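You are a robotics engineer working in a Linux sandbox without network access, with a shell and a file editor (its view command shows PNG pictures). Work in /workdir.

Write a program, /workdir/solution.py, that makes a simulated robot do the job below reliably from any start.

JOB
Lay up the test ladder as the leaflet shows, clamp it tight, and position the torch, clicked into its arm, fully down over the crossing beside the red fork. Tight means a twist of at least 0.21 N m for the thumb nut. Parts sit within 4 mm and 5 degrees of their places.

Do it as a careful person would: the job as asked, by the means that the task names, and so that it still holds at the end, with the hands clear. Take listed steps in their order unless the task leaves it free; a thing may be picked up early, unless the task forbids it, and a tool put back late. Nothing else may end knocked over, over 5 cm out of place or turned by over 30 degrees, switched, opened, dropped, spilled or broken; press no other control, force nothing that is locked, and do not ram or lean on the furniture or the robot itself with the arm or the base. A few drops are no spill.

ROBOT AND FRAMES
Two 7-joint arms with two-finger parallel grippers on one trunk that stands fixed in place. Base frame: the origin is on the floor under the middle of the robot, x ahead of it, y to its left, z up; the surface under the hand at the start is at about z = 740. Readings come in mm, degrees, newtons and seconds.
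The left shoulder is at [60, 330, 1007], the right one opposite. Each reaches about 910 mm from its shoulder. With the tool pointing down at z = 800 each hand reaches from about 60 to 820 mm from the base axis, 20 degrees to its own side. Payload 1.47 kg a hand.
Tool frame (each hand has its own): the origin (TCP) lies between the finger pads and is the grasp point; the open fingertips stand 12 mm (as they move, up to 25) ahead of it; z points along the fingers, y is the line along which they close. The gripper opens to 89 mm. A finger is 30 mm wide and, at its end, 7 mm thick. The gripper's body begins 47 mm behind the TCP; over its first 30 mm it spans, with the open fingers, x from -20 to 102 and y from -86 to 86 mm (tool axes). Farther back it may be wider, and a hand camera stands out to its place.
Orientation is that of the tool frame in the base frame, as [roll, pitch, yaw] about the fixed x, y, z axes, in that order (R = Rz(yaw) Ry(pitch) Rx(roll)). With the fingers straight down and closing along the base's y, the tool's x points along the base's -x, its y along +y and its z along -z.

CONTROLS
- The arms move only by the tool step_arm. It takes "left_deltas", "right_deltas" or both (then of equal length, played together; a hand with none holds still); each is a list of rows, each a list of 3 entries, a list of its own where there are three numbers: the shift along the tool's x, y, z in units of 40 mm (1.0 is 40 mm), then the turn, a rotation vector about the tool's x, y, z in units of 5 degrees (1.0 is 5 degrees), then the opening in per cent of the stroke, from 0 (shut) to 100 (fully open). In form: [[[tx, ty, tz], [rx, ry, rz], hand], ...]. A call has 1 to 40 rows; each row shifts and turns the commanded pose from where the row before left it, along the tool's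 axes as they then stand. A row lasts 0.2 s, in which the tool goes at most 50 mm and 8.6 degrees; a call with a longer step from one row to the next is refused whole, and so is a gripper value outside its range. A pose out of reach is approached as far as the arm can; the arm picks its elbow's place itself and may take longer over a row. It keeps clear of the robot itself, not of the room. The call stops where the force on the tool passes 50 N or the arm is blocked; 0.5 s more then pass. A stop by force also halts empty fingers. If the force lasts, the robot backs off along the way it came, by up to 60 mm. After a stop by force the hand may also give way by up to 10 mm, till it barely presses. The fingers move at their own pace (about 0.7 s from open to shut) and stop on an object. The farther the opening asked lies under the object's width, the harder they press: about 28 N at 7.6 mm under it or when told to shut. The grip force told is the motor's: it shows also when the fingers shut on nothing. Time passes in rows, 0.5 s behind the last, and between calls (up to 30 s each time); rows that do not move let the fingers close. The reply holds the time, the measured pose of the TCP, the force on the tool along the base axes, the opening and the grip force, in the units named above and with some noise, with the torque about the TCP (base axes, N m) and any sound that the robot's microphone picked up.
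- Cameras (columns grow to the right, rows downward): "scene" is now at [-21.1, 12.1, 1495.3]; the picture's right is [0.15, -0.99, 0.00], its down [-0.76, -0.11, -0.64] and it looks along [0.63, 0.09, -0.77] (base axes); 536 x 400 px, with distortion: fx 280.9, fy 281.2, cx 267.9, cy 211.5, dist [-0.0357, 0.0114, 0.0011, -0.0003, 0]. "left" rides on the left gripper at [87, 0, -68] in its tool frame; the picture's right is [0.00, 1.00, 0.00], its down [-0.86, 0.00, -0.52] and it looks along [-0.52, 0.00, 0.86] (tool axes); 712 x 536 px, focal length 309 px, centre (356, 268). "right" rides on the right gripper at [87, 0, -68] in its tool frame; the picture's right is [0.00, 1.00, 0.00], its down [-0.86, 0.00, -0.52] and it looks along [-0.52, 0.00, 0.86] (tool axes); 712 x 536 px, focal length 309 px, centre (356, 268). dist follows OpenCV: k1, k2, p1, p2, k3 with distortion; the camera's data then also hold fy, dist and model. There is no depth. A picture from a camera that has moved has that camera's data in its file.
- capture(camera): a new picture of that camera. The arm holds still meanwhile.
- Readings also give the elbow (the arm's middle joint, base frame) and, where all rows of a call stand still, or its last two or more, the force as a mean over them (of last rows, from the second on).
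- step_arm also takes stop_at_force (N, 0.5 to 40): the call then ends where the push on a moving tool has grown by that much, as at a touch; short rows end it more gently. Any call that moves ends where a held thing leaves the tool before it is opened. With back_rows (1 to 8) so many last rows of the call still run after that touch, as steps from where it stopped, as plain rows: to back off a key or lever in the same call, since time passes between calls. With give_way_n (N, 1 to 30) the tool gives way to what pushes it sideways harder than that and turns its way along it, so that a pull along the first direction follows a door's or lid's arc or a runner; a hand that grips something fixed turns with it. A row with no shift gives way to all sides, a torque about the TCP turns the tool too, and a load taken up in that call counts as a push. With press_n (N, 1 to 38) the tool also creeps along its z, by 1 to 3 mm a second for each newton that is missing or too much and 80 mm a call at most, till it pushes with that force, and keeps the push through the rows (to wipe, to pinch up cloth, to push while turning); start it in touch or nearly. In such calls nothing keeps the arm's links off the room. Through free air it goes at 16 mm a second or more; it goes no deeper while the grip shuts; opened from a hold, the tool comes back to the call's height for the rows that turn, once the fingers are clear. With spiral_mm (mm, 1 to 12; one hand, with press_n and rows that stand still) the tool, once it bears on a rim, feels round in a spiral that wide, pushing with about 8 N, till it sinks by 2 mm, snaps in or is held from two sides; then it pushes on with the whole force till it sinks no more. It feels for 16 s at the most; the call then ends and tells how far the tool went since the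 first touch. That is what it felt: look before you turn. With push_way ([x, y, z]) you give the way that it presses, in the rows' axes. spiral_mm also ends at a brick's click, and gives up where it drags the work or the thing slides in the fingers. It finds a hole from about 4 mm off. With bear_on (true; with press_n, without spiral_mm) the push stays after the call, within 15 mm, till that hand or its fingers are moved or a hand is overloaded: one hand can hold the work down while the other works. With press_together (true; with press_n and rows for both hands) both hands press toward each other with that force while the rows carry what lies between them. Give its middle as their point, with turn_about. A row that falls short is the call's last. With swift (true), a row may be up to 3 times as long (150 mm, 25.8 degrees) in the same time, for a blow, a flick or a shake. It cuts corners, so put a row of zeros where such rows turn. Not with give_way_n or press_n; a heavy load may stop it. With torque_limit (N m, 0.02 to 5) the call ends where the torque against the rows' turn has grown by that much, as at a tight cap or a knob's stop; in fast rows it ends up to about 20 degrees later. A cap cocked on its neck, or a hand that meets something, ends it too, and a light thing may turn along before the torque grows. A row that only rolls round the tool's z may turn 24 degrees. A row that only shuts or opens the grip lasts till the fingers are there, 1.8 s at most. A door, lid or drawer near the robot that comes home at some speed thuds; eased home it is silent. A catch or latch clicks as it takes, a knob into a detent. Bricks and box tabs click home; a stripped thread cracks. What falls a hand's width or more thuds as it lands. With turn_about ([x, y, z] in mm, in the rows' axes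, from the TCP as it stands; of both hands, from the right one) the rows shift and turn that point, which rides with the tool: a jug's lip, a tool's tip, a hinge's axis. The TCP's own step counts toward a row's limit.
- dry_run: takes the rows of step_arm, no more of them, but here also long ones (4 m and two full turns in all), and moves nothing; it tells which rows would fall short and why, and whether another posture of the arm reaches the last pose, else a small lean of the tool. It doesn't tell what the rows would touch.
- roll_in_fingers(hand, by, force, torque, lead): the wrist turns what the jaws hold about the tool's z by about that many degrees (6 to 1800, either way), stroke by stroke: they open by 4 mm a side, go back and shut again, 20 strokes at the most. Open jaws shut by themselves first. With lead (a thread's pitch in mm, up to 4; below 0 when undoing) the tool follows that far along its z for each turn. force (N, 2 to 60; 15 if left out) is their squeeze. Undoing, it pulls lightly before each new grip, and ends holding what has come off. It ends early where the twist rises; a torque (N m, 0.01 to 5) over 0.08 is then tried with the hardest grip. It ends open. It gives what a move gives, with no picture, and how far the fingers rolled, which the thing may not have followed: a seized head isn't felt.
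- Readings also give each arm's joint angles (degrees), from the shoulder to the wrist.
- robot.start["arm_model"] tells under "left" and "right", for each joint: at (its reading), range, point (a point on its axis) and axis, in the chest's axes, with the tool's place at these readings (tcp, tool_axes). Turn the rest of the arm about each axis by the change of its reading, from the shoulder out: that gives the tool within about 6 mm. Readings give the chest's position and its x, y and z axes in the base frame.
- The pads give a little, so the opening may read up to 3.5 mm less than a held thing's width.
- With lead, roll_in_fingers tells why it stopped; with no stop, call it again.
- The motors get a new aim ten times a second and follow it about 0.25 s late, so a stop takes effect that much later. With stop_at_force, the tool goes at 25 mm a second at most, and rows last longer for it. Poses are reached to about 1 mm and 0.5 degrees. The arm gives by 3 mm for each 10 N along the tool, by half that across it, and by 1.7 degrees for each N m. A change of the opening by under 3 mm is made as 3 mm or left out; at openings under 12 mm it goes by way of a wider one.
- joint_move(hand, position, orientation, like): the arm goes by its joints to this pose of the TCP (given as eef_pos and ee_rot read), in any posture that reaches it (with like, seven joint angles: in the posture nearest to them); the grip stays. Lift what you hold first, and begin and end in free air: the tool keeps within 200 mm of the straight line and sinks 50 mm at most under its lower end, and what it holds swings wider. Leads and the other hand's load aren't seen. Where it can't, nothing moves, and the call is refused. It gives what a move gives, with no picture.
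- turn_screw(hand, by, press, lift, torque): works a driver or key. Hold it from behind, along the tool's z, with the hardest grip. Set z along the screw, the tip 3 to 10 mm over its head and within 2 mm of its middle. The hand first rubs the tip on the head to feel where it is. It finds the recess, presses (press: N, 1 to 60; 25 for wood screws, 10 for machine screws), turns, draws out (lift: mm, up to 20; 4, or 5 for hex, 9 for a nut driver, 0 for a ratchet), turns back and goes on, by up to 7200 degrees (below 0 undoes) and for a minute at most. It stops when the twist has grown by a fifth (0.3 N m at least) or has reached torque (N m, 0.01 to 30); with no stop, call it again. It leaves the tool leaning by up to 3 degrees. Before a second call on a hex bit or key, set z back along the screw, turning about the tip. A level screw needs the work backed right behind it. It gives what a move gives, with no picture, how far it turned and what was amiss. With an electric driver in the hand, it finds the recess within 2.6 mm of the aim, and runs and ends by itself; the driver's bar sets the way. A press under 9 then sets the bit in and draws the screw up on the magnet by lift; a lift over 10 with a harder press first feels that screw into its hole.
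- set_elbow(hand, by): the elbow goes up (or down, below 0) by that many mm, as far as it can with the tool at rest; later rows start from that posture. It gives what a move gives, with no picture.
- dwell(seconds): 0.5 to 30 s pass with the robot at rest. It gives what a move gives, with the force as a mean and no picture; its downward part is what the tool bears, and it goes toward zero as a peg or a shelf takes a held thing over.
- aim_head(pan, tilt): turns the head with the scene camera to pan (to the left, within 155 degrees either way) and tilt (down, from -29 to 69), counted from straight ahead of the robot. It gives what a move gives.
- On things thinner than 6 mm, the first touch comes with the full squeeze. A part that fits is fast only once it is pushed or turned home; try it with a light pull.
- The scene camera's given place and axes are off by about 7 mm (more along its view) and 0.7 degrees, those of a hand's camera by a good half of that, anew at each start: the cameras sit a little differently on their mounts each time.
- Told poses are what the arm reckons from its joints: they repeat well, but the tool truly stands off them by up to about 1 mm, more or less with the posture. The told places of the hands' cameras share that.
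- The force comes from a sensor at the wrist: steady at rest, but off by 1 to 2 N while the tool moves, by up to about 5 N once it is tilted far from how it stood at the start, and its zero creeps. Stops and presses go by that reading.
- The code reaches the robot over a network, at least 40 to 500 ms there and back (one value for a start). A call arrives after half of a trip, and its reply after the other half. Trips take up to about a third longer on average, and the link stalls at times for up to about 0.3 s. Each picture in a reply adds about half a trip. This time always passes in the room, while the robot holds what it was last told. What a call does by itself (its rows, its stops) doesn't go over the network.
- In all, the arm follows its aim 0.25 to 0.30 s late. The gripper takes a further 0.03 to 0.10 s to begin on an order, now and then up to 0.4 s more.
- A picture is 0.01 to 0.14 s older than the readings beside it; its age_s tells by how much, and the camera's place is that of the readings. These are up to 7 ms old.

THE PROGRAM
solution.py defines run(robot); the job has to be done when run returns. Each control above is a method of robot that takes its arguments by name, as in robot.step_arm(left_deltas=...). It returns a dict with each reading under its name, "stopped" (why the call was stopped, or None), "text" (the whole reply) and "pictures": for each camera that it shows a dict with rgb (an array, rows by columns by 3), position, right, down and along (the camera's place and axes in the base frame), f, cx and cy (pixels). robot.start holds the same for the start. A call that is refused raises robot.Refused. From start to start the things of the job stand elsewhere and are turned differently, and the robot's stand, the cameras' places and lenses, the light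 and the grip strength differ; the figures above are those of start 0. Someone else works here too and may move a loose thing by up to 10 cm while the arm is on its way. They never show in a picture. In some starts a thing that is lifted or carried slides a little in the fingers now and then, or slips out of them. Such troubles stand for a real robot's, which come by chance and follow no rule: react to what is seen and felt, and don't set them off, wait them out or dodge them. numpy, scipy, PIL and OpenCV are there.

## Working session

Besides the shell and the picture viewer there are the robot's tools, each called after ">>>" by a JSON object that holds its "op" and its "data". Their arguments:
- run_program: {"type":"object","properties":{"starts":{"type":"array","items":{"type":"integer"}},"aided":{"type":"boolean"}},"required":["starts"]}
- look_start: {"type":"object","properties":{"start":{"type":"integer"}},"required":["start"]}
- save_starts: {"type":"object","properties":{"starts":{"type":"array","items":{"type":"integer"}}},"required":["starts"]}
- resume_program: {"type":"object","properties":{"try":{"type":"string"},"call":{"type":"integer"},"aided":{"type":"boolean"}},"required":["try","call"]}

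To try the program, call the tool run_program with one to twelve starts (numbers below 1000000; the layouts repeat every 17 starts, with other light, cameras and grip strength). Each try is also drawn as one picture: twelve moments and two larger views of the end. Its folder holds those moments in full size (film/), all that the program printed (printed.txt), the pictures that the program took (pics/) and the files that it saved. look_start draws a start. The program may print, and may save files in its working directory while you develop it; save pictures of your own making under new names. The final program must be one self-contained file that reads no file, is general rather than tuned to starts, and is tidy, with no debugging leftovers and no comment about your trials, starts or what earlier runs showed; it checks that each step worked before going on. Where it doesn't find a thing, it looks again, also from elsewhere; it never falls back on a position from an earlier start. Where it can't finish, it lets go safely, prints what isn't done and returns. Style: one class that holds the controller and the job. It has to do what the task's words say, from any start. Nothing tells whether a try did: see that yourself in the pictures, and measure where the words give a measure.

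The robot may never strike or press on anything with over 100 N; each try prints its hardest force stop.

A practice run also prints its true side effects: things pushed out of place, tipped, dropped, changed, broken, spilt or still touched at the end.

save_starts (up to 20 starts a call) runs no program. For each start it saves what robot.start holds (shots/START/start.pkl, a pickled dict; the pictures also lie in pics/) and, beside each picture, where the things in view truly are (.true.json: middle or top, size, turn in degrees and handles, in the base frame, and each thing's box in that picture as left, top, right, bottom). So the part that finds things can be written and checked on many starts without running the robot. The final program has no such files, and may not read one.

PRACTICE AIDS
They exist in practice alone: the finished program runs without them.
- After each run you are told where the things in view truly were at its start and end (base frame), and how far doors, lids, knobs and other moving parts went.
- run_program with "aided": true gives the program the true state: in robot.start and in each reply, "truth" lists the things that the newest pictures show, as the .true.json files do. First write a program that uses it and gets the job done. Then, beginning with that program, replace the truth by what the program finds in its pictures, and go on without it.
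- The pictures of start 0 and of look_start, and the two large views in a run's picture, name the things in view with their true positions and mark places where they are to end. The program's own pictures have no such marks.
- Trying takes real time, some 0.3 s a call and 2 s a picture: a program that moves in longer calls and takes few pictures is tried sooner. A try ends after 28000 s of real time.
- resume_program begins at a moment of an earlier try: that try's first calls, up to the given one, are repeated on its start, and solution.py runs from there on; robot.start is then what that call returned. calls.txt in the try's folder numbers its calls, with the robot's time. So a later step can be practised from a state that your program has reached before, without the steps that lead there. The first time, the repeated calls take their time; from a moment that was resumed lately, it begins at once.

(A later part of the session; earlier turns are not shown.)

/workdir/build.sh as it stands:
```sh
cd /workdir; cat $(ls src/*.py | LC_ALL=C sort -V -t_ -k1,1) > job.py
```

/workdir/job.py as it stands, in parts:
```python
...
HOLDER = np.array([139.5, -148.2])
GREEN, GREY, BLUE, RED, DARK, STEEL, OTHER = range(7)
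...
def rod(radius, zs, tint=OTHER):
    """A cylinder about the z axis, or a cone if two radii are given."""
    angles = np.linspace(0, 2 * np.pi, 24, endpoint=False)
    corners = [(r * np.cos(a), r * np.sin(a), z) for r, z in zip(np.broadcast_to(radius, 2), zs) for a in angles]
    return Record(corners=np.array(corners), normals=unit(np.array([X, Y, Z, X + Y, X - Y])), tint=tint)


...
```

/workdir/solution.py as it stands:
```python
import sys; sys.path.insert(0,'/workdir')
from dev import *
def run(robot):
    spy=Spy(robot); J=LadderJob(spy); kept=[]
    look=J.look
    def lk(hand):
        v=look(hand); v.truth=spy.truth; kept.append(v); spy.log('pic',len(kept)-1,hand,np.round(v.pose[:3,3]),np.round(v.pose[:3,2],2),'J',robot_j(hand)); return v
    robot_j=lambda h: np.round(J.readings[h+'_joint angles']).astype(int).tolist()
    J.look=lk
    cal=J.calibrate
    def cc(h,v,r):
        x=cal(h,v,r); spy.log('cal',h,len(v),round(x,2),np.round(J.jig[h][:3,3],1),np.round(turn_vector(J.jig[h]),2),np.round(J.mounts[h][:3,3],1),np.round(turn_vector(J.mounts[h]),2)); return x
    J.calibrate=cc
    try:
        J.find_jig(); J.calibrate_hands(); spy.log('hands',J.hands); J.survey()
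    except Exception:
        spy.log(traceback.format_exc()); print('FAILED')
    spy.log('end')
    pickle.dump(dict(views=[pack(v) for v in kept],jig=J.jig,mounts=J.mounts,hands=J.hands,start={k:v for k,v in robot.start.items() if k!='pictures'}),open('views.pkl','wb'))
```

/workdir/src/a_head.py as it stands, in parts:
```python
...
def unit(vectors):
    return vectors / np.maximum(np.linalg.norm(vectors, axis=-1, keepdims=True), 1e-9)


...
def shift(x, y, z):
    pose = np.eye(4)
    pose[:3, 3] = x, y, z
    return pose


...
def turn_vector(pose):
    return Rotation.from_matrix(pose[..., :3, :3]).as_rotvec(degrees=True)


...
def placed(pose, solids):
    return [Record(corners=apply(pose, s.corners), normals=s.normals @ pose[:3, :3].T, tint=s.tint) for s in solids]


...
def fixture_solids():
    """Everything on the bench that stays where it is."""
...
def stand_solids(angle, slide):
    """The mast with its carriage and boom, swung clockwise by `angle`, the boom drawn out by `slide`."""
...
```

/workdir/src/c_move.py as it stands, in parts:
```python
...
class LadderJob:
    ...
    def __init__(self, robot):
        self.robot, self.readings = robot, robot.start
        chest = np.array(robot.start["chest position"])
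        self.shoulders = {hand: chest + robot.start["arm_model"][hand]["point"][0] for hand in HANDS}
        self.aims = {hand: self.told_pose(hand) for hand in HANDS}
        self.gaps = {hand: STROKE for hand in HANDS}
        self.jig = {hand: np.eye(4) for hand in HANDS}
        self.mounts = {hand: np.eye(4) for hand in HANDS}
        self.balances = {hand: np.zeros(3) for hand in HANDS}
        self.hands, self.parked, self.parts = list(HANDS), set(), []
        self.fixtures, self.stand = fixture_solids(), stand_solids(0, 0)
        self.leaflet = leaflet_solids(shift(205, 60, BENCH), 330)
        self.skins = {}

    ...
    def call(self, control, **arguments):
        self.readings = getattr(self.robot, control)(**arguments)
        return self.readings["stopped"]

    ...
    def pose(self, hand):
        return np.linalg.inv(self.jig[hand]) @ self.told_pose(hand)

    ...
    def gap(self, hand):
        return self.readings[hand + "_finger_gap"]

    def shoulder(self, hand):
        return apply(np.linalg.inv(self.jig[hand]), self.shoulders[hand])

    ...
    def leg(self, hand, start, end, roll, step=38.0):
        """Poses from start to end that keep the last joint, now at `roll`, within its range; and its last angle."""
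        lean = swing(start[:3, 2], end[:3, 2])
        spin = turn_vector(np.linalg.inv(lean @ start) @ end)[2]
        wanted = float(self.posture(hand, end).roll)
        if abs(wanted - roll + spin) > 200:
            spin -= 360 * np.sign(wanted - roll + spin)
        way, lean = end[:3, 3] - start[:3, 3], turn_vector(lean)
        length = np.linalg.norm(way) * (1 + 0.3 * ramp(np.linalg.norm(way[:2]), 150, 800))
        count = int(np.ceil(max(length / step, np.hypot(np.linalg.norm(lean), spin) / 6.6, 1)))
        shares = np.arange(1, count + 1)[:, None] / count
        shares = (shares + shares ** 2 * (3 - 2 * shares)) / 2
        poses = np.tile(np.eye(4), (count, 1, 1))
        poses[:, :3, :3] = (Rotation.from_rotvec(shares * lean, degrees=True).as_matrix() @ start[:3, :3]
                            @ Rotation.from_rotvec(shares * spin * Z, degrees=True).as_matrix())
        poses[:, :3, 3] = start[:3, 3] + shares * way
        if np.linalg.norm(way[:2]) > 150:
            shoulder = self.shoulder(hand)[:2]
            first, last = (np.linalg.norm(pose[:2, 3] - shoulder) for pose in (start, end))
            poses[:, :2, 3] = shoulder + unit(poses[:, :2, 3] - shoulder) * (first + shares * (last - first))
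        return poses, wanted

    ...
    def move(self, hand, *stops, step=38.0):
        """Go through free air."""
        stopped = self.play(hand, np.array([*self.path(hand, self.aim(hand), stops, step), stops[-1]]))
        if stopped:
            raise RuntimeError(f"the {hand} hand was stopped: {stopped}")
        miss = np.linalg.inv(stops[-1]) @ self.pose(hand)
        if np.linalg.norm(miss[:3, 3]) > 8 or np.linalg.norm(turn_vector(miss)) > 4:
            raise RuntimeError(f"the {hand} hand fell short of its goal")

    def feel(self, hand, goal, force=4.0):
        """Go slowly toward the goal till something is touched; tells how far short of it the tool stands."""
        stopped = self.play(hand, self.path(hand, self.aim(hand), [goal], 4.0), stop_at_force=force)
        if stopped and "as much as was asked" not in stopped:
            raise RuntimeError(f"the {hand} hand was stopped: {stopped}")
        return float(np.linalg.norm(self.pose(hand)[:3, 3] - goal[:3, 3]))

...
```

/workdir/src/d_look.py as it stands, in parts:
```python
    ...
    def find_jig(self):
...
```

>>> {"op": "run_program", "data": {"starts": [0,1,2,3,4,5,6,7,8], "aided": true}}

```text
start 0: the program ran to its end; ended at 124 s after 75 calls; force stops 0; side effects: none; picture: runs/020_start0/film.png
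truly, at the start (base frame, mm): locating pin middle [704.0, 116.0, 758.0], turned -125.0 degrees; locating pin middle [769.0, 289.0, 763.0], turned 152.0 degrees; locating pin middle [699.0, 292.0, 763.0], turned -24.0 degrees; locating pin middle [693.0, -60.0, 763.0], turned 153.0 degrees; long curved bar middle [602.0, 541.0, 747.0], turned 169.0 degrees; short curved bar middle [590.0, 408.0, 759.0], turned 0.0 degrees; ladder rung middle [420.0, -339.0, 756.0], turned 5.0 degrees; ladder rung middle [470.0, -343.0, 756.0], turned 9.0 degrees; ladder rung middle [515.0, -337.0, 756.0], turned -5.0 degrees; ladder rung middle [548.0, -318.0, 756.0], turned -1.0 degrees; ladder rung middle [586.0, -318.0, 756.0], turned -10.0 degrees; ladder rung middle [722.0, -252.0, 744.0], turned -15.0 degrees; ladder rung middle [784.0, -204.0, 744.0], turned -2.0 degrees; clamp strap middle [590.0, 346.0, 757.0], turned 0.0 degrees; thumb nut middle [598.0, 24.0, 768.0], turned 118.0 degrees; thumb nut middle [718.0, 67.0, 767.0], turned 43.0 degrees
truly, at the end (base frame, mm): locating pin middle [704.0, 116.0, 758.0], turned -125.0 degrees; locating pin middle [769.0, 289.0, 763.0], turned 152.0 degrees; locating pin middle [699.0, 292.0, 763.0], turned -24.0 degrees; locating pin middle [693.0, -60.0, 763.0], turned 153.0 degrees; long curved bar middle [602.0, 541.0, 747.0], turned 169.0 degrees; short curved bar middle [590.0, 408.0, 759.0], turned 0.0 degrees; ladder rung middle [420.0, -339.0, 756.0], turned 5.0 degrees; ladder rung middle [470.0, -343.0, 756.0], turned 9.0 degrees; ladder rung middle [515.0, -337.0, 756.0], turned -5.0 degrees; ladder rung middle [548.0, -318.0, 756.0], turned -1.0 degrees; ladder rung middle [586.0, -318.0, 756.0], turned -10.0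 degrees; ladder rung middle [722.0, -252.0, 744.0], turned -15.0 degrees; ladder rung middle [784.0, -204.0, 744.0], turned -2.0 degrees; clamp strap middle [590.0, 346.0, 757.0], turned 0.0 degrees; thumb nut middle [598.0, 24.0, 768.0], turned 118.0 degrees; thumb nut middle [718.0, 67.0, 767.0], turned 43.0 degrees

start 1: the program ran to its end; ended at 100 s after 75 calls; force stops 0; side effects: none; picture: runs/020_start1/film.png
truly, at the start (base frame, mm): locating pin middle [594.0, 119.0, 763.0], turned 53.0 degrees; locating pin middle [246.0, -55.0, 763.0], turned 103.0 degrees; locating pin middle [225.0, -308.0, 763.0], turned -133.0 degrees; locating pin middle [575.0, -145.0, 763.0], turned 56.0 degrees; long curved bar middle [390.0, 165.0, 759.0], turned 0.0 degrees; short curved bar middle [390.0, 108.0, 759.0], turned 0.0 degrees; ladder rung middle [220.0, -561.0, 754.0], turned 2.0 degrees; ladder rung middle [264.0, -606.0, 756.0], turned -4.0 degrees; ladder rung middle [306.0, -618.0, 756.0], turned -6.0 degrees; ladder rung middle [352.0, -612.0, 756.0], turned -6.0 degrees; ladder rung middle [384.0, -628.0, 756.0], turned 0.0 degrees; ladder rung middle [422.0, -624.0, 756.0], turned -1.0 degrees; ladder rung middle [492.0, -627.0, 744.0], turned -8.0 degrees; clamp strap middle [390.0, 46.0, 757.0], turned 0.0 degrees; thumb nut middle [555.0, -551.0, 748.0], turned 120.0 degrees; thumb nut middle [554.0, -479.0, 748.0], turned 167.0 degrees
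truly, at the end (base frame, mm): locating pin middle [594.0, 119.0, 763.0], turned 53.0 degrees; locating pin middle [246.0, -55.0, 763.0], turned 103.0 degrees; locating pin middle [225.0, -308.0, 763.0], turned -133.0 degrees; locating pin middle [575.0, -145.0, 763.0], turned 56.0 degrees; long curved bar middle [390.0, 165.0, 759.0], turned 0.0 degrees; short curved bar middle [390.0, 108.0, 759.0], turned 0.0 degrees; ladder rung middle [220.0, -561.0, 754.0], turned 2.0 degrees; ladder rung middle [264.0, -606.0, 756.0], turned -4.0 degrees; ladder rung middle [306.0, -618.0, 756.0], turned -6.0 degrees; ladder rung middle [352.0, -612.0, 756.0], turned -6.0 degrees; ladder rung middle [384.0, -628.0, 756.0], turned 0.0 degrees; ladder rung middle [422.0, -624.0, 756.0], turned -1.0 degrees; ladder rung middle [492.0, -627.0, 744.0], turned -8.0 degrees; clamp strap middle [390.0, 46.0, 757.0], turned 0.0 degrees; thumb nut middle [554.0, -479.0, 748.0], turned 167.0 degrees; tacking torch middle [535.0, -371.0, 837.0], turned -87.0 degrees

start 2: the program ran to its end; ended at 124 s after 75 calls; force stops 0; side effects: none; picture: runs/020_start2/film.png
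truly, at the start (base frame, mm): locating pin middle [653.0, 292.0, 763.0], turned 61.0 degrees; locating pin middle [655.0, 100.0, 758.0], turned -57.0 degrees; locating pin middle [714.0, 312.0, 763.0], turned 24.0 degrees; locating pin middle [739.0, 66.0, 763.0], turned -93.0 degrees; long curved bar middle [516.0, 580.0, 752.0], turned -10.0 degrees; short curved bar middle [540.0, 458.0, 759.0], turned 0.0 degrees; ladder rung middle [376.0, -275.0, 756.0], turned -3.0 degrees; ladder rung middle [416.0, -282.0, 756.0], turned 4.0 degrees; ladder rung middle [457.0, -298.0, 756.0], turned -2.0 degrees; ladder rung middle [497.0, -300.0, 756.0], turned -2.0 degrees; ladder rung middle [540.0, -284.0, 756.0], turned 3.0 degrees; ladder rung middle [578.0, -276.0, 756.0], turned 1.0 degrees; ladder rung middle [700.0, -170.0, 744.0], turned 12.0 degrees; clamp strap middle [540.0, 396.0, 757.0], turned 0.0 degrees; thumb nut middle [587.0, 380.0, 748.0], turned 65.0 degrees; thumb nut middle [535.0, 264.0, 768.0], turned 70.0 degrees
truly, at the end (base frame, mm): locating pin middle [653.0, 292.0, 763.0], turned 61.0 degrees; locating pin middle [655.0, 100.0, 758.0], turned -57.0 degrees; locating pin middle [714.0, 312.0, 763.0], turned 24.0 degrees; locating pin middle [739.0, 66.0, 763.0], turned -93.0 degrees; long curved bar middle [516.0, 580.0, 752.0], turned -10.0 degrees; short curved bar middle [540.0, 458.0, 759.0], turned 0.0 degrees; ladder rung middle [376.0, -275.0, 756.0], turned -3.0 degrees; ladder rung middle [416.0, -282.0, 756.0], turned 4.0 degrees; ladder rung middle [457.0, -298.0, 756.0], turned -2.0 degrees; ladder rung middle [497.0, -300.0, 756.0], turned -2.0 degrees; ladder rung middle [540.0, -284.0, 756.0], turned 3.0 degrees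; ladder rung middle [578.0, -276.0, 756.0], turned 1.0 degrees; ladder rung middle [700.0, -170.0, 744.0], turned 12.0 degrees; clamp strap middle [540.0, 396.0, 757.0], turned 0.0 degrees; thumb nut middle [587.0, 380.0, 748.0], turned 65.0 degrees; thumb nut middle [535.0, 264.0, 768.0], turned 70.0 degrees

start 3: the program ran to its end; ended at 83 s after 58 calls; force stops 0; side effects: none; picture: runs/020_start3/film.png
truly, at the start (base frame, mm): locating pin middle [605.0, 460.0, 758.0], turned -123.0 degrees; locating pin middle [669.0, 675.0, 763.0], turned -57.0 degrees; locating pin middle [650.0, 356.0, 763.0], turned -100.0 degrees; locating pin middle [597.0, 598.0, 763.0], turned -54.0 degrees; long curved bar middle [490.0, 965.0, 759.0], turned 0.0 degrees; short curved bar middle [429.0, 1047.0, 747.0], turned -170.0 degrees; ladder rung middle [322.0, 265.0, 752.0], turned -6.0 degrees; ladder rung middle [379.0, 147.0, 756.0], turned 3.0 degrees; ladder rung middle [411.0, 147.0, 756.0], turned -4.0 degrees; ladder rung middle [447.0, 158.0, 756.0], turned 3.0 degrees; ladder rung middle [491.0, 155.0, 756.0], turned -3.0 degrees; ladder rung middle [527.0, 156.0, 756.0], turned -4.0 degrees; ladder rung middle [685.0, 243.0, 744.0], turned -32.0 degrees; clamp strap middle [490.0, 847.0, 757.0], turned 0.0 degrees; thumb nut middle [472.0, 545.0, 768.0], turned 123.0 degrees; thumb nut middle [522.0, 641.0, 768.0], turned 53.0 degrees
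truly, at the end (base frame, mm): long curved bar middle [490.0, 965.0, 759.0], turned 0.0 degrees; short curved bar middle [429.0, 1047.0, 747.0], turned -170.0 degrees; ladder rung middle [322.0, 265.0, 752.0], turned -6.0 degrees; ladder rung middle [379.0, 147.0, 756.0], turned 3.0 degrees; ladder rung middle [411.0, 147.0, 756.0], turned -4.0 degrees; ladder rung middle [447.0, 158.0, 756.0], turned 3.0 degrees; ladder rung middle [491.0, 155.0, 756.0], turned -3.0 degrees; ladder rung middle [527.0, 156.0, 756.0], turned -4.0 degrees; ladder rung middle [685.0, 243.0, 744.0], turned -32.0 degrees; clamp strap middle [490.0, 847.0, 757.0], turned 0.0 degrees; thumb nut middle [472.0, 545.0, 768.0], turned 123.0 degrees; jig arm middle [564.0, 282.0, 892.0], slid to 0.0 (shut 0.0, open 100.0); jig mast middle [555.0, 318.0, 848.0], turned to 0.0 degrees (shut 0.0, open 110.0); short spacer bar middle [480.0, -481.0, 757.0], turned 0.0 degrees; short spacer bar middle [480.0, -526.0, 757.0], turned 0.0 degrees; rusty stirrup middle [405.0, -655.0, 756.0], turned 0.0 degrees
truly, parts that move: jig mast turns from 0 (shut) to 110 (open) degrees: 0 at the start, 0 to 0 on the way, 0 at the end; jig arm slides from 0 (shut) to 100 (open) mm: 0 at the start, 0 to 0 on the way, 0 at the end; jig carriage slides from 0 (shut) to 40 (open) mm: -0 at the start, -0 to -0 on the way, -0 at the end

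start 4: the program ran to its end; ended at 113 s after 72 calls; force stops 1, the hardest at 50 N; side effects: wl torch is still touched; picture: runs/020_start4/film.png
truly, at the start (base frame, mm): locating pin middle [673.0, 574.0, 763.0], turned 43.0 degrees; locating pin middle [600.0, 164.0, 763.0], turned 84.0 degrees; locating pin middle [315.0, 132.0, 747.0], turned 91.0 degrees; locating pin middle [460.0, 349.0, 763.0], turned -115.0 degrees; long curved bar middle [490.0, 515.0, 759.0], turned 0.0 degrees; short curved bar middle [490.0, 458.0, 759.0], turned 0.0 degrees; ladder rung middle [336.0, -286.0, 756.0], turned 6.0 degrees; ladder rung middle [370.0, -274.0, 756.0], turned 2.0 degrees; ladder rung middle [411.0, -300.0, 756.0], turned -7.0 degrees; ladder rung middle [449.0, -282.0, 756.0], turned 2.0 degrees; ladder rung middle [481.0, -258.0, 756.0], turned -2.0 degrees; ladder rung middle [643.0, -272.0, 744.0], turned -26.0 degrees; ladder rung middle [529.0, -302.0, 756.0], turned 5.0 degrees; clamp strap middle [490.0, 396.0, 757.0], turned 0.0 degrees; thumb nut middle [475.0, 114.0, 768.0], turned 104.0 degrees; thumb nut middle [401.0, -36.0, 768.0], turned 136.0 degrees
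truly, at the end (base frame, mm): locating pin middle [673.0, 574.0, 763.0], turned 43.0 degrees; locating pin middle [600.0, 164.0, 763.0], turned 84.0 degrees; locating pin middle [315.0, 132.0, 747.0], turned 91.0 degrees; locating pin middle [460.0, 349.0, 763.0], turned -115.0 degrees; long curved bar middle [490.0, 515.0, 759.0], turned 0.0 degrees; short curved bar middle [490.0, 458.0, 759.0], turned 0.0 degrees; ladder rung middle [336.0, -286.0, 756.0], turned 6.0 degrees; ladder rung middle [370.0, -274.0, 756.0], turned 2.0 degrees; ladder rung middle [411.0, -300.0, 756.0], turned -7.0 degrees; ladder rung middle [449.0, -282.0, 756.0], turned 2.0 degrees; ladder rung middle [481.0, -258.0, 756.0], turned -2.0 degrees; ladder rung middle [643.0, -272.0, 744.0], turned -26.0 degrees; ladder rung middle [529.0, -302.0, 756.0], turned 5.0 degrees; clamp strap middle [490.0, 396.0, 757.0], turned 0.0 degrees; thumb nut middle [475.0, 114.0, 768.0], turned 104.0 degrees; thumb nut middle [401.0, -36.0, 768.0], turned 136.0 degrees
FAILED

start 5: the program ran to its end; ended at 69 s after 40 calls; force stops 0; side effects: none; picture: runs/020_start5/film.png
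truly, at the start (base frame, mm): locating pin middle [400.0, 350.0, 763.0], turned -169.0 degrees; locating pin middle [595.0, 346.0, 763.0], turned -165.0 degrees; locating pin middle [614.0, 22.0, 763.0], turned -180.0 degrees; locating pin middle [542.0, 224.0, 763.0], turned -91.0 degrees; long curved bar middle [456.0, 578.0, 756.0], turned -165.0 degrees; short curved bar middle [440.0, 458.0, 759.0], turned 0.0 degrees; ladder rung middle [273.0, -277.0, 756.0], turned -9.0 degrees; ladder rung middle [326.0, -259.0, 756.0], turned 3.0 degrees; ladder rung middle [359.0, -305.0, 756.0], turned 1.0 degrees; ladder rung middle [397.0, -204.0, 753.0], turned 4.0 degrees; ladder rung middle [547.0, -275.0, 744.0], turned -7.0 degrees; ladder rung middle [455.0, -289.0, 756.0], turned -20.0 degrees; ladder rung middle [606.0, -243.0, 744.0], turned 20.0 degrees; clamp strap middle [440.0, 396.0, 757.0], turned 0.0 degrees; thumb nut middle [271.0, 76.0, 748.0], turned 68.0 degrees; thumb nut middle [386.0, 246.0, 768.0], turned -112.0 degrees
truly, at the end (base frame, mm): locating pin middle [595.0, 346.0, 763.0], turned -165.0 degrees; long curved bar middle [456.0, 578.0, 756.0], turned -165.0 degrees; short curved bar middle [440.0, 458.0, 759.0], turned 0.0 degrees; ladder rung middle [273.0, -277.0, 756.0], turned -9.0 degrees; ladder rung middle [326.0, -259.0, 756.0], turned 3.0 degrees; ladder rung middle [359.0, -305.0, 756.0], turned 1.0 degrees; ladder rung middle [397.0, -204.0, 753.0], turned 4.0 degrees; ladder rung middle [547.0, -275.0, 744.0], turned -7.0 degrees; ladder rung middle [455.0, -289.0, 756.0], turned -20.0 degrees; ladder rung middle [606.0, -243.0, 744.0], turned 20.0 degrees; clamp strap middle [440.0, 396.0, 757.0], turned 0.0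 degrees; thumb nut middle [271.0, 76.0, 748.0], turned 68.0 degrees; thumb nut middle [386.0, 246.0, 768.0], turned -112.0 degrees; tacking torch middle [585.0, -20.0, 837.0], turned -90.0 degrees; jig mast middle [505.0, -132.0, 848.0], turned to 0.0 degrees (shut 0.0, open 110.0); jig carriage middle [505.0, -153.0, 897.0], slid to -0.0 (shut 0.0, open 40.0)
truly, parts that move: jig mast turns from 0 (shut) to 110 (open) degrees: 0 at the start, 0 to 0 on the way, 0 at the end; jig carriage slides from 0 (shut) to 40 (open) mm: -0 at the start, -0 to -0 on the way, -0 at the end
FAILED

start 6: the program ran to its end; ended at 95 s after 61 calls; force stops 0; side effects: wl torch is still touched; picture: runs/020_start6/film.png
truly, at the start (base frame, mm): locating pin middle [719.0, 369.0, 763.0], turned -41.0 degrees; locating pin middle [655.0, 10.0, 758.0], turned -22.0 degrees; locating pin middle [648.0, 335.0, 763.0], turned 81.0 degrees; locating pin middle [500.0, 426.0, 747.0], turned 2.0 degrees; long curved bar middle [540.0, 565.0, 759.0], turned 0.0 degrees; short curved bar middle [540.0, 508.0, 759.0], turned 0.0 degrees; ladder rung middle [373.0, -135.0, 752.0], turned 4.0 degrees; ladder rung middle [406.0, -216.0, 756.0], turned -1.0 degrees; ladder rung middle [460.0, -219.0, 756.0], turned 4.0 degrees; ladder rung middle [498.0, -129.0, 751.0], turned 1.0 degrees; ladder rung middle [531.0, -243.0, 756.0], turned -3.0 degrees; ladder rung middle [580.0, -247.0, 756.0], turned -1.0 degrees; ladder rung middle [723.0, -210.0, 744.0], turned -5.0 degrees; clamp strap middle [540.0, 446.0, 757.0], turned 0.0 degrees; thumb nut middle [542.0, 45.0, 768.0], turned 73.0 degrees; thumb nut middle [426.0, 191.0, 768.0], turned 166.0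 degrees
truly, at the end (base frame, mm): locating pin middle [719.0, 369.0, 763.0], turned -41.0 degrees; locating pin middle [655.0, 10.0, 758.0], turned -22.0 degrees; locating pin middle [648.0, 335.0, 763.0], turned 81.0 degrees; locating pin middle [500.0, 426.0, 747.0], turned 2.0 degrees; long curved bar middle [540.0, 565.0, 759.0], turned 0.0 degrees; short curved bar middle [540.0, 508.0, 759.0], turned 0.0 degrees; ladder rung middle [373.0, -135.0, 752.0], turned 4.0 degrees; ladder rung middle [406.0, -216.0, 756.0], turned -1.0 degrees; ladder rung middle [460.0, -219.0, 756.0], turned 4.0 degrees; ladder rung middle [498.0, -129.0, 751.0], turned 1.0 degrees; ladder rung middle [531.0, -243.0, 756.0], turned -3.0 degrees; ladder rung middle [580.0, -247.0, 756.0], turned -1.0 degrees; ladder rung middle [723.0, -210.0, 744.0], turned -5.0 degrees; clamp strap middle [540.0, 446.0, 757.0], turned 0.0 degrees; thumb nut middle [542.0, 45.0, 768.0], turned 73.0 degrees; thumb nut middle [426.0, 191.0, 768.0], turned 166.0 degrees
FAILED

start 7: the program ran to its end; ended at 63 s after 40 calls; force stops 0; side effects: none; picture: runs/020_start7/film.png
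truly, at the start (base frame, mm): locating pin middle [555.0, 308.0, 758.0], turned -122.0 degrees; locating pin middle [664.0, 8.0, 763.0], turned 178.0 degrees; locating pin middle [595.0, -157.0, 763.0], turned 175.0 degrees; locating pin middle [275.0, 123.0, 763.0], turned -82.0 degrees; long curved bar middle [430.0, 532.0, 759.0], turned -175.0 degrees; short curved bar middle [440.0, 458.0, 759.0], turned 0.0 degrees; ladder rung middle [279.0, -259.0, 756.0], turned -8.0 degrees; ladder rung middle [325.0, -290.0, 756.0], turned -4.0 degrees; ladder rung middle [366.0, -264.0, 756.0], turned -5.0 degrees; ladder rung middle [398.0, -264.0, 756.0], turned -1.0 degrees; ladder rung middle [436.0, -288.0, 756.0], turned 4.0 degrees; ladder rung middle [476.0, -297.0, 756.0], turned 5.0 degrees; ladder rung middle [561.0, -276.0, 744.0], turned -10.0 degrees; clamp strap middle [440.0, 396.0, 757.0], turned 0.0 degrees; thumb nut middle [395.0, 7.0, 768.0], turned 46.0 degrees; thumb nut middle [375.0, 79.0, 768.0], turned -143.0 degrees
truly, at the end (base frame, mm): locating pin middle [664.0, 8.0, 763.0], turned 178.0 degrees; locating pin middle [275.0, 123.0, 763.0], turned -82.0 degrees; long curved bar middle [430.0, 532.0, 759.0], turned -175.0 degrees; short curved bar middle [440.0, 458.0, 759.0], turned 0.0 degrees; ladder rung middle [279.0, -259.0, 756.0], turned -8.0 degrees; ladder rung middle [325.0, -290.0, 756.0], turned -4.0 degrees; ladder rung middle [366.0, -264.0, 756.0], turned -5.0 degrees; ladder rung middle [398.0, -264.0, 756.0], turned -1.0 degrees; ladder rung middle [436.0, -288.0, 756.0], turned 4.0 degrees; ladder rung middle [476.0, -297.0, 756.0], turned 5.0 degrees; ladder rung middle [561.0, -276.0, 744.0], turned -10.0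 degrees; clamp strap middle [440.0, 396.0, 757.0], turned 0.0 degrees; thumb nut middle [395.0, 7.0, 768.0], turned 46.0 degrees; thumb nut middle [375.0, 79.0, 768.0], turned -143.0 degrees; tacking torch middle [585.0, -20.0, 837.0], turned -90.0 degrees; jig mast middle [505.0, -132.0, 848.0], turned to 0.0 degrees (shut 0.0, open 110.0)
truly, parts that move: jig mast turns from 0 (shut) to 110 (open) degrees: 0 at the start, 0 to 0 on the way, 0 at the end
FAILED

start 8: the program ran to its end; ended at 123 s after 75 calls; force stops 0; side effects: none; picture: runs/020_start8/film.png
truly, at the start (base frame, mm): locating pin middle [600.0, 17.0, 763.0], turned 33.0 degrees; locating pin middle [649.0, -233.0, 763.0], turned 124.0 degrees; locating pin middle [669.0, -22.0, 763.0], turned -120.0 degrees; locating pin middle [635.0, 75.0, 765.0], turned -90.0 degrees; long curved bar middle [523.0, 465.0, 754.0], turned -178.0 degrees; short curved bar middle [490.0, 358.0, 759.0], turned 0.0 degrees; ladder rung middle [341.0, -394.0, 756.0], turned 1.0 degrees; ladder rung middle [372.0, -373.0, 756.0], turned 1.0 degrees; ladder rung middle [412.0, -382.0, 756.0], turned 8.0 degrees; ladder rung middle [453.0, -390.0, 756.0], turned 0.0 degrees; ladder rung middle [494.0, -377.0, 756.0], turned -1.0 degrees; ladder rung middle [533.0, -383.0, 756.0], turned 1.0 degrees; ladder rung middle [663.0, -390.0, 744.0], turned 23.0 degrees; clamp strap middle [490.0, 296.0, 757.0], turned 0.0 degrees; thumb nut middle [498.0, 19.0, 768.0], turned 71.0 degrees; thumb nut middle [709.0, -178.0, 748.0], turned -82.0 degrees
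truly, at the end (base frame, mm): locating pin middle [600.0, 17.0, 763.0], turned 33.0 degrees; locating pin middle [649.0, -233.0, 763.0], turned 124.0 degrees; locating pin middle [669.0, -22.0, 763.0], turned -120.0 degrees; locating pin middle [635.0, 75.0, 765.0], turned -90.0 degrees; long curved bar middle [523.0, 465.0, 754.0], turned -178.0 degrees; short curved bar middle [490.0, 358.0, 759.0], turned 0.0 degrees; ladder rung middle [341.0, -394.0, 756.0], turned 1.0 degrees; ladder rung middle [372.0, -373.0, 756.0], turned 1.0 degrees; ladder rung middle [412.0, -382.0, 756.0], turned 8.0 degrees; ladder rung middle [453.0, -390.0, 756.0], turned 0.0 degrees; ladder rung middle [494.0, -377.0, 756.0], turned -1.0 degrees; ladder rung middle [533.0, -383.0, 756.0], turned 1.0 degrees; ladder rung middle [663.0, -390.0, 744.0], turned 23.0 degrees; clamp strap middle [490.0, 296.0, 757.0], turned 0.0 degrees; thumb nut middle [498.0, 19.0, 768.0], turned 71.0 degrees; thumb nut middle [709.0, -178.0, 748.0], turned -82.0 degrees
```

```bash
cd /workdir; for s in 4 5 6 7; do grep -v "^ \|pic\|^$" runs/020_start$s/log.txt | cut -c1-220|tail -4; tail -2 runs/020_start$s/trace.txt | cut -c1-330; done; grep -h "cal .* 5 " runs/020_start*/log.txt | cut -c1-200
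```

```text
[72 t=113 cpu=15]    step_arm stopped: stopped in row 3 (right hand): the force on the tool passed its limit at 50 N (the readings are from after the stop); the commanded pose is now the measured one heard: None
[72 t=113 cpu=15] Traceback (most recent call last):
RuntimeError: the right hand was stopped: stopped in row 3 (right hand): the force on the tool passed its limit at 50 N (the readings are from after the stop); the commanded pose is now the measured one
[72 t=113 cpu=15] end
71 dry_run {'right_deltas': 16} right hand would fall short: row 2, 3, 4 (row 2: joint 1 at its end (1 is at the shoulder); short by 5.0 mm and 0.0 degrees; another posture of the arm reaches the last pose)
72 t=113.2 step_arm {'right_deltas': 24} [612.8, 10.4, 897.5] [179.6, -0.7, 60.8] [2.1, -0.2, -0.5] 88.8 [173.2, -61.6, -107.5, 70.3, -57.8, 84.2, -3.1] [329.1, -312.1, 1132.1] [('stopped', 'stopped in row 3 (right hand): the force on the tool passed its limit at 50 N (the readings are from after the stop); the commanded pose is
[32 t=57 cpu=14] hands ['left', 'right']
[39 t=68 cpu=14] Traceback (most recent call last):
Refused: row 7 steps farther than a row can; nothing moved
[39 t=68 cpu=14] end
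37 t=67.7 step_arm {'left_deltas': 11} [272.9, 47.1, 885.2] [-180.0, -0.2, 0.2] [0.1, -0.2, 0.1] 88.8 [164.2, 38.5, -114.4, 145.0, 40.5, 60.2, 21.3] [-86.2, 239.2, 1250.1] [("left joints allow a turn about the tool's z of", [200.0, -140.0])]
39 dry_run {'left_deltas': 14} every row is in reach
[32 t=54 cpu=11] hands ['left', 'right']
[61 t=94 cpu=12] Traceback (most recent call last):
RuntimeError: the left hand fell short of its goal
[61 t=94 cpu=12] end
60 dry_run {'left_deltas': 10} every row is in reach
61 t=94.5 step_arm {'left_deltas': 11} [637.8, 49.2, 892.5] [178.8, 0.1, 38.1] [-9.9, -9.4, 6.7] 89.2 [170.9, -50.6, -124.2, 75.3, -41.2, 73.7, 84.8] [309.0, 325.9, 1170.0] [("left joints allow a turn about the tool's z of", [270.0, -90.0])]
[32 t=52 cpu=14] hands ['left', 'right']
[39 t=63 cpu=14] Traceback (most recent call last):
Refused: row 6 steps farther than a row can; nothing moved
[39 t=63 cpu=14] end
37 t=62.6 step_arm {'left_deltas': 11} [271.9, 47.1, 885.2] [180.0, -0.4, 0.2] [0.0, -0.1, -0.1] 88.8 [79.2, -17.7, -25.7, 147.8, -10.6, 48.4, 61.8] [74.0, 378.0, 1300.1] [("left joints allow a turn about the tool's z of", [270.0, -120.0])]
39 dry_run {'left_deltas': 13} every row is in reach
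[16 t=27 cpu=8] cal right 5 0.86 [602.9  81.1   1.6] [-0.   -0.63  0.49] [ 0.9 -4.4 -4.1] [ 0.21 -0.28 -0.72]
[32 t=57 cpu=13] cal left 5 0.84 [600.9  82.5   0.6] [ 0.15 -0.52  0.05] [-0.3  1.4  1. ] [-0.02 -0.08  0.14]
[16 t=24 cpu=8] cal left 5 0.86 [ 401.9 -219.8    1.4] [-0.03 -0.53  0.38] [ 0.  -2.4 -3.3] [ 0.04  0.06 -0.69]
[32 t=52 cpu=12] cal right 5 0.84 [ 401.6 -220.7    1.3] [-0.04 -0.59 -0.06] [-0.9 -0.1  3.8] [-0.05 -0.03  0.17]
[16 t=29 cpu=9] cal right 5 0.85 [554.1 130.6   0.8] [ 0.03 -0.73 -0.11] [-1.2 -2.7 -4.7] [-0.24  0.06 -0.19]
[32 t=60 cpu=14] cal left 5 0.83 [555.7 130.   -0.5] [-0.05 -0.79  0.2 ] [-0.8  0.9  3.7] [0.05 0.37 0.16]
[16 t=25 cpu=6] cal left 5 0.88 [500.8 579.7   0.2] [-0.   -0.53 -0.14] [-1.1  4.1  6.3] [ 0.18 -0.26 -0.14]
[16 t=28 cpu=8] cal right 5 0.87 [501.9 130.    1.4] [-0.01 -0.62  0.05] [-4.9 -0.3  3.1] [0.36 0.38 0.17]
[32 t=61 cpu=13] cal left 5 0.88 [502.5 130.3   0.7] [ 0.03 -0.69  0.06] [3.  1.1 0.2] [ 0.03 -0.28 -0.01]
[16 t=26 cpu=9] cal right 5 0.79 [448.3 128.6   0.3] [-0.09 -0.29  0.19] [-2.7 -2.8  9.1] [-0.05 -0.43 -0.08]
[32 t=57 cpu=14] cal left 5 0.79 [450.6 130.1   0.1] [ 0.03 -0.45  0.15] [-0.1  0.1  1.2] [ 0.46 -0.01 -0.23]
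[16 t=25 cpu=6] cal right 5 0.82 [550.4 178.7  -1.5] [-0.06 -0.5  -0.17] [-0.6 -2.3 -5.7] [ 0.17 -0.26  0.12]
[32 t=54 cpu=11] cal left 5 0.8 [547.7 179.6   0.5] [-0.01 -0.27  0.05] [ 3.4 -1.2 -4.6] [0.44 0.09 0.11]
[16 t=24 cpu=7] cal right 5 0.83 [447.4 131.4   0.5] [ 0.06 -0.3   0.08] [-0.8 -1.3  5.7] [-0.07 -0.16 -0.28]
[32 t=52 cpu=14] cal left 5 0.87 [450.5 131.    0.5] [ 0.06 -0.52  0.14] [ -1.8   0.8 -11.6] [ 0.35 -0.15 -0.59]
[16 t=27 cpu=8] cal right 5 0.85 [504.   27.    2.4] [-0.08 -0.61 -0.31] [ 3.2 -0.1  1.3] [ 0.02  0.14 -0.13]
[32 t=58 cpu=13] cal left 5 0.9 [501.9  29.5   0.4] [-0.02 -0.56 -0.09] [1.4 3.4 5.8] [ 0.04  0.35 -0.03]
```

```bash
cd /workdir; for s in 4 5; do grep "step_arm" runs/020_start$s/trace.txt | python3 -c "
import sys,re
for l in sys.stdin:
    b=re.findall(r'\[[^\[\]\(\)]*\]',l); print(l.split()[0],l.split()[3][2:7],l.split()[4],b[0],b[1],b[3],b[4])
"; done
```

```text
1 left_ 23} [351.9, 617.0, 1060.0] [180.0, 0.0, -35.5] [-3.4, -17.2, -35.4, 115.7, -10.1, 78.6, -71.1] [12.2, 358.1, 1299.8]
3 right 11} [475.2, 128.3, 913.6] [-179.9, 0.0, -180.0] [60.6, 32.7, -17.1, 82.2, 9.9, 66.7, -137.9] [172.0, -163.1, 1227.1]
6 right 14} [484.8, 135.4, 893.5] [-169.6, -14.9, 98.8] [57.2, 37.8, -22.2, 79.5, 33.6, 70.3, -74.2] [195.0, -158.1, 1208.9]
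9 right 11} [500.5, 50.8, 899.3] [-179.8, -0.1, 40.2] [74.2, 31.1, -41.4, 94.5, 22.8, 63.0, -13.8] [143.9, -161.1, 1237.1]
12 right 6} [399.8, 123.1, 903.4] [173.7, -17.1, 21.3] [109.3, 26.5, -57.1, 111.9, 10.1, 42.9, 30.1] [50.0, -168.1, 1257.1]
15 right 17} [468.5, 91.5, 890.5] [180.0, 0.0, -80.1] [91.7, 43.1, -61.4, 92.3, 40.0, 69.1, 101.9] [99.8, -110.0, 1204.0]
17 right 28} [443.5, -472.6, 1060.7] [179.5, -0.5, 59.8] [64.0, -42.8, -60.2, 113.9, -36.2, 90.0, -48.2] [22.1, -512.0, 1240.1]
19 left_ 17} [514.4, 174.3, 926.3] [179.8, -0.2, -140.1] [27.2, 4.7, -8.5, 118.4, 0.9, 57.3, -121.8] [130.9, 301.8, 1295.0]
22 left_ 8} [454.1, 92.0, 891.3] [179.9, -0.2, -99.7] [34.4, 3.6, -3.4, 125.9, 0.6, 50.5, -69.1] [120.1, 292.8, 1296.2]
25 left_ 14} [446.6, 133.6, 915.4] [179.9, -0.2, -19.9] [31.3, -3.4, -4.4, 129.8, -0.3, 53.4, 7.3] [92.0, 315.0, 1302.9]
28 left_ 14} [425.4, 121.7, 936.6] [170.8, 15.6, 58.9] [31.3, -12.0, -8.4, 137.7, 19.9, 48.8, 70.7] [54.8, 342.1, 1303.9]
31 left_ 7} [392.1, 32.8, 897.5] [175.0, -17.4, 60.8] [35.6, 1.5, 14.0, 128.2, -23.0, 54.0, 123.8] [100.0, 285.1, 1299.2]
34 left_ 4} [305.8, 68.2, 910.5] [179.4, -0.3, 60.1] [37.0, -17.9, 9.8, 144.8, 3.2, 52.4, 104.5] [22.1, 347.1, 1302.1]
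37 left_ 4} [358.9, 160.7, 876.4] [179.5, -0.3, 60.1] [29.3, -17.2, 0.3, 150.7, -0.2, 45.9, 89.9] [28.0, 348.1, 1302.1]
40 left_ 11} [472.7, 460.5, 912.1] [179.4, 0.2, 100.2] [4.3, -3.8, -21.7, 130.6, -1.4, 52.4, 83.7] [91.0, 347.2, 1302.9]
43 left_ 8} [433.4, 552.7, 877.3] [179.6, 0.4, 140.2] [-3.4, 0.1, -27.5, 132.9, 0.4, 46.6, 109.0] [105.0, 357.0, 1300.0]
46 left_ 10} [696.1, 398.4, 914.9] [179.4, 0.3, 120.1] [6.9, 37.1, -19.0, 75.6, 12.2, 68.6, 107.3] [277.0, 320.9, 1211.0]
49 left_ 4} [642.7, 490.9, 879.6] [179.4, 0.4, 120.1] [1.3, 31.6, -21.0, 90.7, 12.8, 59.4, 96.8] [255.2, 345.0, 1230.8]
52 left_ 12} [648.2, 140.3, 914.3] [179.2, 0.0, 80.1] [24.0, 31.0, -8.0, 83.8, 4.5, 64.8, 95.4] [241.1, 257.0, 1232.1]
55 left_ 5} [654.7, 245.1, 879.6] [179.4, 0.0, 100.1] [19.0, 30.0, -13.4, 91.8, 7.5, 58.5, 103.6] [244.0, 279.0, 1234.8]
57 left_ 22} [352.0, 617.1, 1059.6] [-179.6, -0.6, -35.5] [-11.6, -16.2, -28.7, 116.3, -7.4, 77.6, -73.4] [18.0, 347.0, 1301.0]
59 right 18} [608.2, -85.6, 913.3] [179.6, -0.6, 40.2] [160.7, -42.9, -119.3, 87.4, -39.0, 72.0, 6.6] [281.0, -359.0, 1203.8]
62 right 5} [615.2, 20.9, 870.4] [179.0, -0.4, 60.0] [175.4, -63.8, -109.6, 69.7, -59.4, 82.2, -1.5] [334.0, -302.1, 1121.0]
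72 right 24} [612.8, 10.4, 897.5] [179.6, -0.7, 60.8] [173.2, -61.6, -107.5, 70.3, -57.8, 84.2, -3.1] [329.1, -312.1, 1132.1]
1 left_ 24} [335.2, 634.0, 1060.9] [179.8, -0.1, -32.1] [35.1, -39.6, -60.7, 113.2, -33.5, 89.1, -50.3] [-50.0, 462.9, 1249.1]
3 right 11} [425.8, 129.6, 915.7] [180.0, 0.0, -180.0] [84.5, 31.3, -41.9, 91.5, 22.3, 65.8, -142.4] [113.1, -149.0, 1236.9]
6 right 14} [435.4, 136.5, 895.0] [-169.4, -14.4, 98.6] [79.6, 37.1, -46.0, 89.5, 46.3, 72.2, -79.0] [133.9, -134.0, 1218.8]
9 right 11} [451.9, 53.2, 901.3] [-180.0, -0.1, 40.2] [99.4, 37.7, -68.0, 102.4, 38.1, 66.8, -20.8] [76.1, -130.0, 1227.0]
12 right 6} [351.0, 124.9, 904.3] [173.7, -16.8, 20.7] [132.4, 46.4, -81.9, 114.4, 39.8, 52.6, 14.9] [-48.0, -135.1, 1204.0]
15 right 14} [329.0, 104.8, 901.3] [179.8, 0.0, -60.0] [126.2, 51.6, -87.2, 109.4, 53.8, 76.1, 82.4] [-34.1, -112.0, 1186.9]
17 right 26} [438.4, -487.2, 1060.8] [179.8, -0.2, 57.5] [117.6, 17.0, -145.8, 115.7, 9.8, 78.4, -88.8] [65.9, -277.0, 1299.9]
19 left_ 21} [423.3, 154.4, 939.9] [-173.6, 16.8, -158.8] [88.0, -36.1, -53.8, 144.4, -50.6, 54.3, -93.9] [97.0, 479.1, 1262.0]
22 left_ 18} [405.4, 189.8, 904.6] [170.8, -15.5, -58.7] [75.2, -33.7, -60.3, 147.5, -16.4, 45.9, -30.9] [67.9, 478.0, 1265.1]
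25 left_ 9} [486.7, 117.2, 875.0] [173.7, 16.8, -20.8] [156.2, -31.0, -124.7, 105.0, -16.7, 73.4, 18.1] [239.0, 362.1, 1243.0]
28 left_ 8} [345.7, 106.0, 927.4] [-180.0, 0.1, 20.2] [156.6, 33.1, -124.0, 140.3, 30.5, 63.3, 33.1] [-47.0, 235.8, 1269.1]
31 left_ 14} [405.9, 166.8, 891.8] [-179.8, 0.0, 99.7] [128.6, 36.0, -108.5, 138.9, 39.8, 61.1, 93.8] [0.1, 175.0, 1254.0]
34 left_ 8} [257.5, 68.2, 910.4] [179.6, -0.1, 60.1] [164.6, 52.1, -119.6, 146.6, 46.0, 72.2, 74.8] [-136.0, 229.2, 1206.8]
37 left_ 11} [272.9, 47.1, 885.2] [-180.0, -0.2, 0.2] [164.2, 38.5, -114.4, 145.0, 40.5, 60.2, 21.3] [-86.2, 239.2, 1250.1]
```

```bash
cd /workdir; python3 - <<'EOF'
s=open('src/c_move.py').read()
a=s.index('        way, lean = end[:3, 3] - start[:3, 3], turn_vector(lean)')
b=s.index('        return poses, wanted')
s=s[:a]+'''        lean, shoulder = turn_vector(lean), self.shoulder(hand)[:2]
        track = np.linspace(start[:3, 3], end[:3, 3], 40)
        if np.linalg.norm(end[:2, 3] - start[:2, 3]) > 150:
            radii = np.linspace(*(np.linalg.norm(pose[:2, 3] - shoulder) for pose in (start, end)), 40)
            track[:, :2] = shoulder + unit(track[:, :2] - shoulder) * radii[:, None]
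        marks = np.concatenate([[0], np.cumsum(np.linalg.norm(np.diff(track, axis=0), axis=1) + 1e-9)])
        count = int(np.ceil(max(marks[-1] / step, np.hypot(np.linalg.norm(lean), spin) / 6.6, 1)))
        shares = np.arange(1, count + 1)[:, None] / count
        shares = (shares + shares ** 2 * (3 - 2 * shares)) / 2
        poses = np.tile(np.eye(4), (count, 1, 1))
        poses[:, :3, :3] = (Rotation.from_rotvec(shares * lean, degrees=True).as_matrix() @ start[:3, :3]
                            @ Rotation.from_rotvec(shares * spin * Z, degrees=True).as_matrix())
        poses[:, :3, 3] = np.column_stack([np.interp(shares[:, 0] * marks[-1], marks, line) for line in track.T])
'''+s[b:]
s=s.replace('''    def feel(self''','''    def raise_elbow(self, hand):
        """Undo the twist that the shoulder gathers from move to move."""
        if abs(self.readings[hand + "_joint angles"][2]) > 25:
            self.call("set_elbow", hand=hand, by=150)

    def feel(self''')
s=s.replace('''            raise RuntimeError(f"the {hand} hand fell short of its goal")
''','''            raise RuntimeError(f"the {hand} hand fell short of its goal")
        self.raise_elbow(hand)
''')
s=s.replace("self.fixtures, self.stand = fixture_solids(), stand_solids(0, 0)","self.fixtures, self.stand = fixture_solids() + placed(shift(*HOLDER,0),[rod(16,(840,914),RED)]), stand_solids(0, 0)")
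open('src/c_move.py','w').write(s)
s=open('solution.py').read()
s=s.replace("J.find_jig(); ","J.raise_elbow('left'); J.raise_elbow('right'); J.find_jig(); ")
open('solution.py','w').write(s)
EOF
sh build.sh; cat > tr.py <<'EOF'
import sys,re
for l in open(f'runs/{sys.argv[1]}/trace.txt'):
    if 'dry_run' in l: continue
    n=int(l.split()[0])
    if len(sys.argv)>2 and not int(sys.argv[2])<=n<=int(sys.argv[3]): continue
    head=l[:l.index('}')+1]; rest=l[len(head):]
    b=re.findall(r'\[[^\[\]\(\)]*\]',rest); gap=re.search(r'\] ([\d.\-]+) \[',rest)
    print(head.replace("'",'').replace('_deltas','').replace('step_arm ',''),b[0],b[1],'F',b[2],gap.group(1) if gap else '',re.sub(r'\.\d','',b[3]),b[4] if len(sys.argv)>4 else '')
EOF
```

```text
(no output)
```

>>> {"op": "run_program", "data": {"starts": [4,5], "aided": true}}

```text
start 4: the program ran to its end; ended at 139 s after 86 calls; force stops 0; side effects: none; picture: runs/021_start4/film.png
truly, at the start (base frame, mm): locating pin middle [673.0, 574.0, 763.0], turned 43.0 degrees; locating pin middle [600.0, 164.0, 763.0], turned 84.0 degrees; locating pin middle [315.0, 132.0, 747.0], turned 91.0 degrees; locating pin middle [460.0, 349.0, 763.0], turned -115.0 degrees; long curved bar middle [490.0, 515.0, 759.0], turned 0.0 degrees; short curved bar middle [490.0, 458.0, 759.0], turned 0.0 degrees; ladder rung middle [336.0, -286.0, 756.0], turned 6.0 degrees; ladder rung middle [370.0, -274.0, 756.0], turned 2.0 degrees; ladder rung middle [411.0, -300.0, 756.0], turned -7.0 degrees; ladder rung middle [449.0, -282.0, 756.0], turned 2.0 degrees; ladder rung middle [481.0, -258.0, 756.0], turned -2.0 degrees; ladder rung middle [643.0, -272.0, 744.0], turned -26.0 degrees; ladder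 rung middle [529.0, -302.0, 756.0], turned 5.0 degrees; clamp strap middle [490.0, 396.0, 757.0], turned 0.0 degrees; thumb nut middle [475.0, 114.0, 768.0], turned 104.0 degrees; thumb nut middle [401.0, -36.0, 768.0], turned 136.0 degrees
truly, at the end (base frame, mm): locating pin middle [673.0, 574.0, 763.0], turned 43.0 degrees; locating pin middle [600.0, 164.0, 763.0], turned 84.0 degrees; locating pin middle [315.0, 132.0, 747.0], turned 91.0 degrees; locating pin middle [460.0, 349.0, 763.0], turned -115.0 degrees; long curved bar middle [490.0, 515.0, 759.0], turned 0.0 degrees; short curved bar middle [490.0, 458.0, 759.0], turned 0.0 degrees; ladder rung middle [336.0, -286.0, 756.0], turned 6.0 degrees; ladder rung middle [370.0, -274.0, 756.0], turned 2.0 degrees; ladder rung middle [411.0, -300.0, 756.0], turned -7.0 degrees; ladder rung middle [449.0, -282.0, 756.0], turned 2.0 degrees; ladder rung middle [481.0, -258.0, 756.0], turned -2.0 degrees; ladder rung middle [643.0, -272.0, 744.0], turned -26.0 degrees; ladder rung middle [529.0, -302.0, 756.0], turned 5.0 degrees; clamp strap middle [490.0, 396.0, 757.0], turned 0.0 degrees; thumb nut middle [475.0, 114.0, 768.0], turned 104.0 degrees; thumb nut middle [401.0, -36.0, 768.0], turned 136.0 degrees

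start 5: the program ran to its end; ended at 128 s after 86 calls; force stops 0; side effects: none; picture: runs/021_start5/film.png
truly, at the start (base frame, mm): locating pin middle [400.0, 350.0, 763.0], turned -169.0 degrees; locating pin middle [595.0, 346.0, 763.0], turned -165.0 degrees; locating pin middle [614.0, 22.0, 763.0], turned -180.0 degrees; locating pin middle [542.0, 224.0, 763.0], turned -91.0 degrees; long curved bar middle [456.0, 578.0, 756.0], turned -165.0 degrees; short curved bar middle [440.0, 458.0, 759.0], turned 0.0 degrees; ladder rung middle [273.0, -277.0, 756.0], turned -9.0 degrees; ladder rung middle [326.0, -259.0, 756.0], turned 3.0 degrees; ladder rung middle [359.0, -305.0, 756.0], turned 1.0 degrees; ladder rung middle [397.0, -204.0, 753.0], turned 4.0 degrees; ladder rung middle [547.0, -275.0, 744.0], turned -7.0 degrees; ladder rung middle [455.0, -289.0, 756.0], turned -20.0 degrees; ladder rung middle [606.0, -243.0, 744.0], turned 20.0 degrees; clamp strap middle [440.0, 396.0, 757.0], turned 0.0 degrees; thumb nut middle [271.0, 76.0, 748.0], turned 68.0 degrees; thumb nut middle [386.0, 246.0, 768.0], turned -112.0 degrees
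truly, at the end (base frame, mm): locating pin middle [400.0, 350.0, 763.0], turned -169.0 degrees; locating pin middle [595.0, 346.0, 763.0], turned -165.0 degrees; locating pin middle [614.0, 22.0, 763.0], turned -180.0 degrees; locating pin middle [542.0, 224.0, 763.0], turned -91.0 degrees; long curved bar middle [456.0, 578.0, 756.0], turned -165.0 degrees; short curved bar middle [440.0, 458.0, 759.0], turned 0.0 degrees; ladder rung middle [273.0, -277.0, 756.0], turned -9.0 degrees; ladder rung middle [326.0, -259.0, 756.0], turned 3.0 degrees; ladder rung middle [359.0, -305.0, 756.0], turned 1.0 degrees; ladder rung middle [397.0, -204.0, 753.0], turned 4.0 degrees; ladder rung middle [547.0, -275.0, 744.0], turned -7.0 degrees; ladder rung middle [455.0, -289.0, 756.0], turned -20.0 degrees; ladder rung middle [606.0, -243.0, 744.0], turned 20.0 degrees; clamp strap middle [440.0, 396.0, 757.0], turned 0.0 degrees; thumb nut middle [271.0, 76.0, 748.0], turned 68.0 degrees; thumb nut middle [386.0, 246.0, 768.0], turned -112.0 degrees
```

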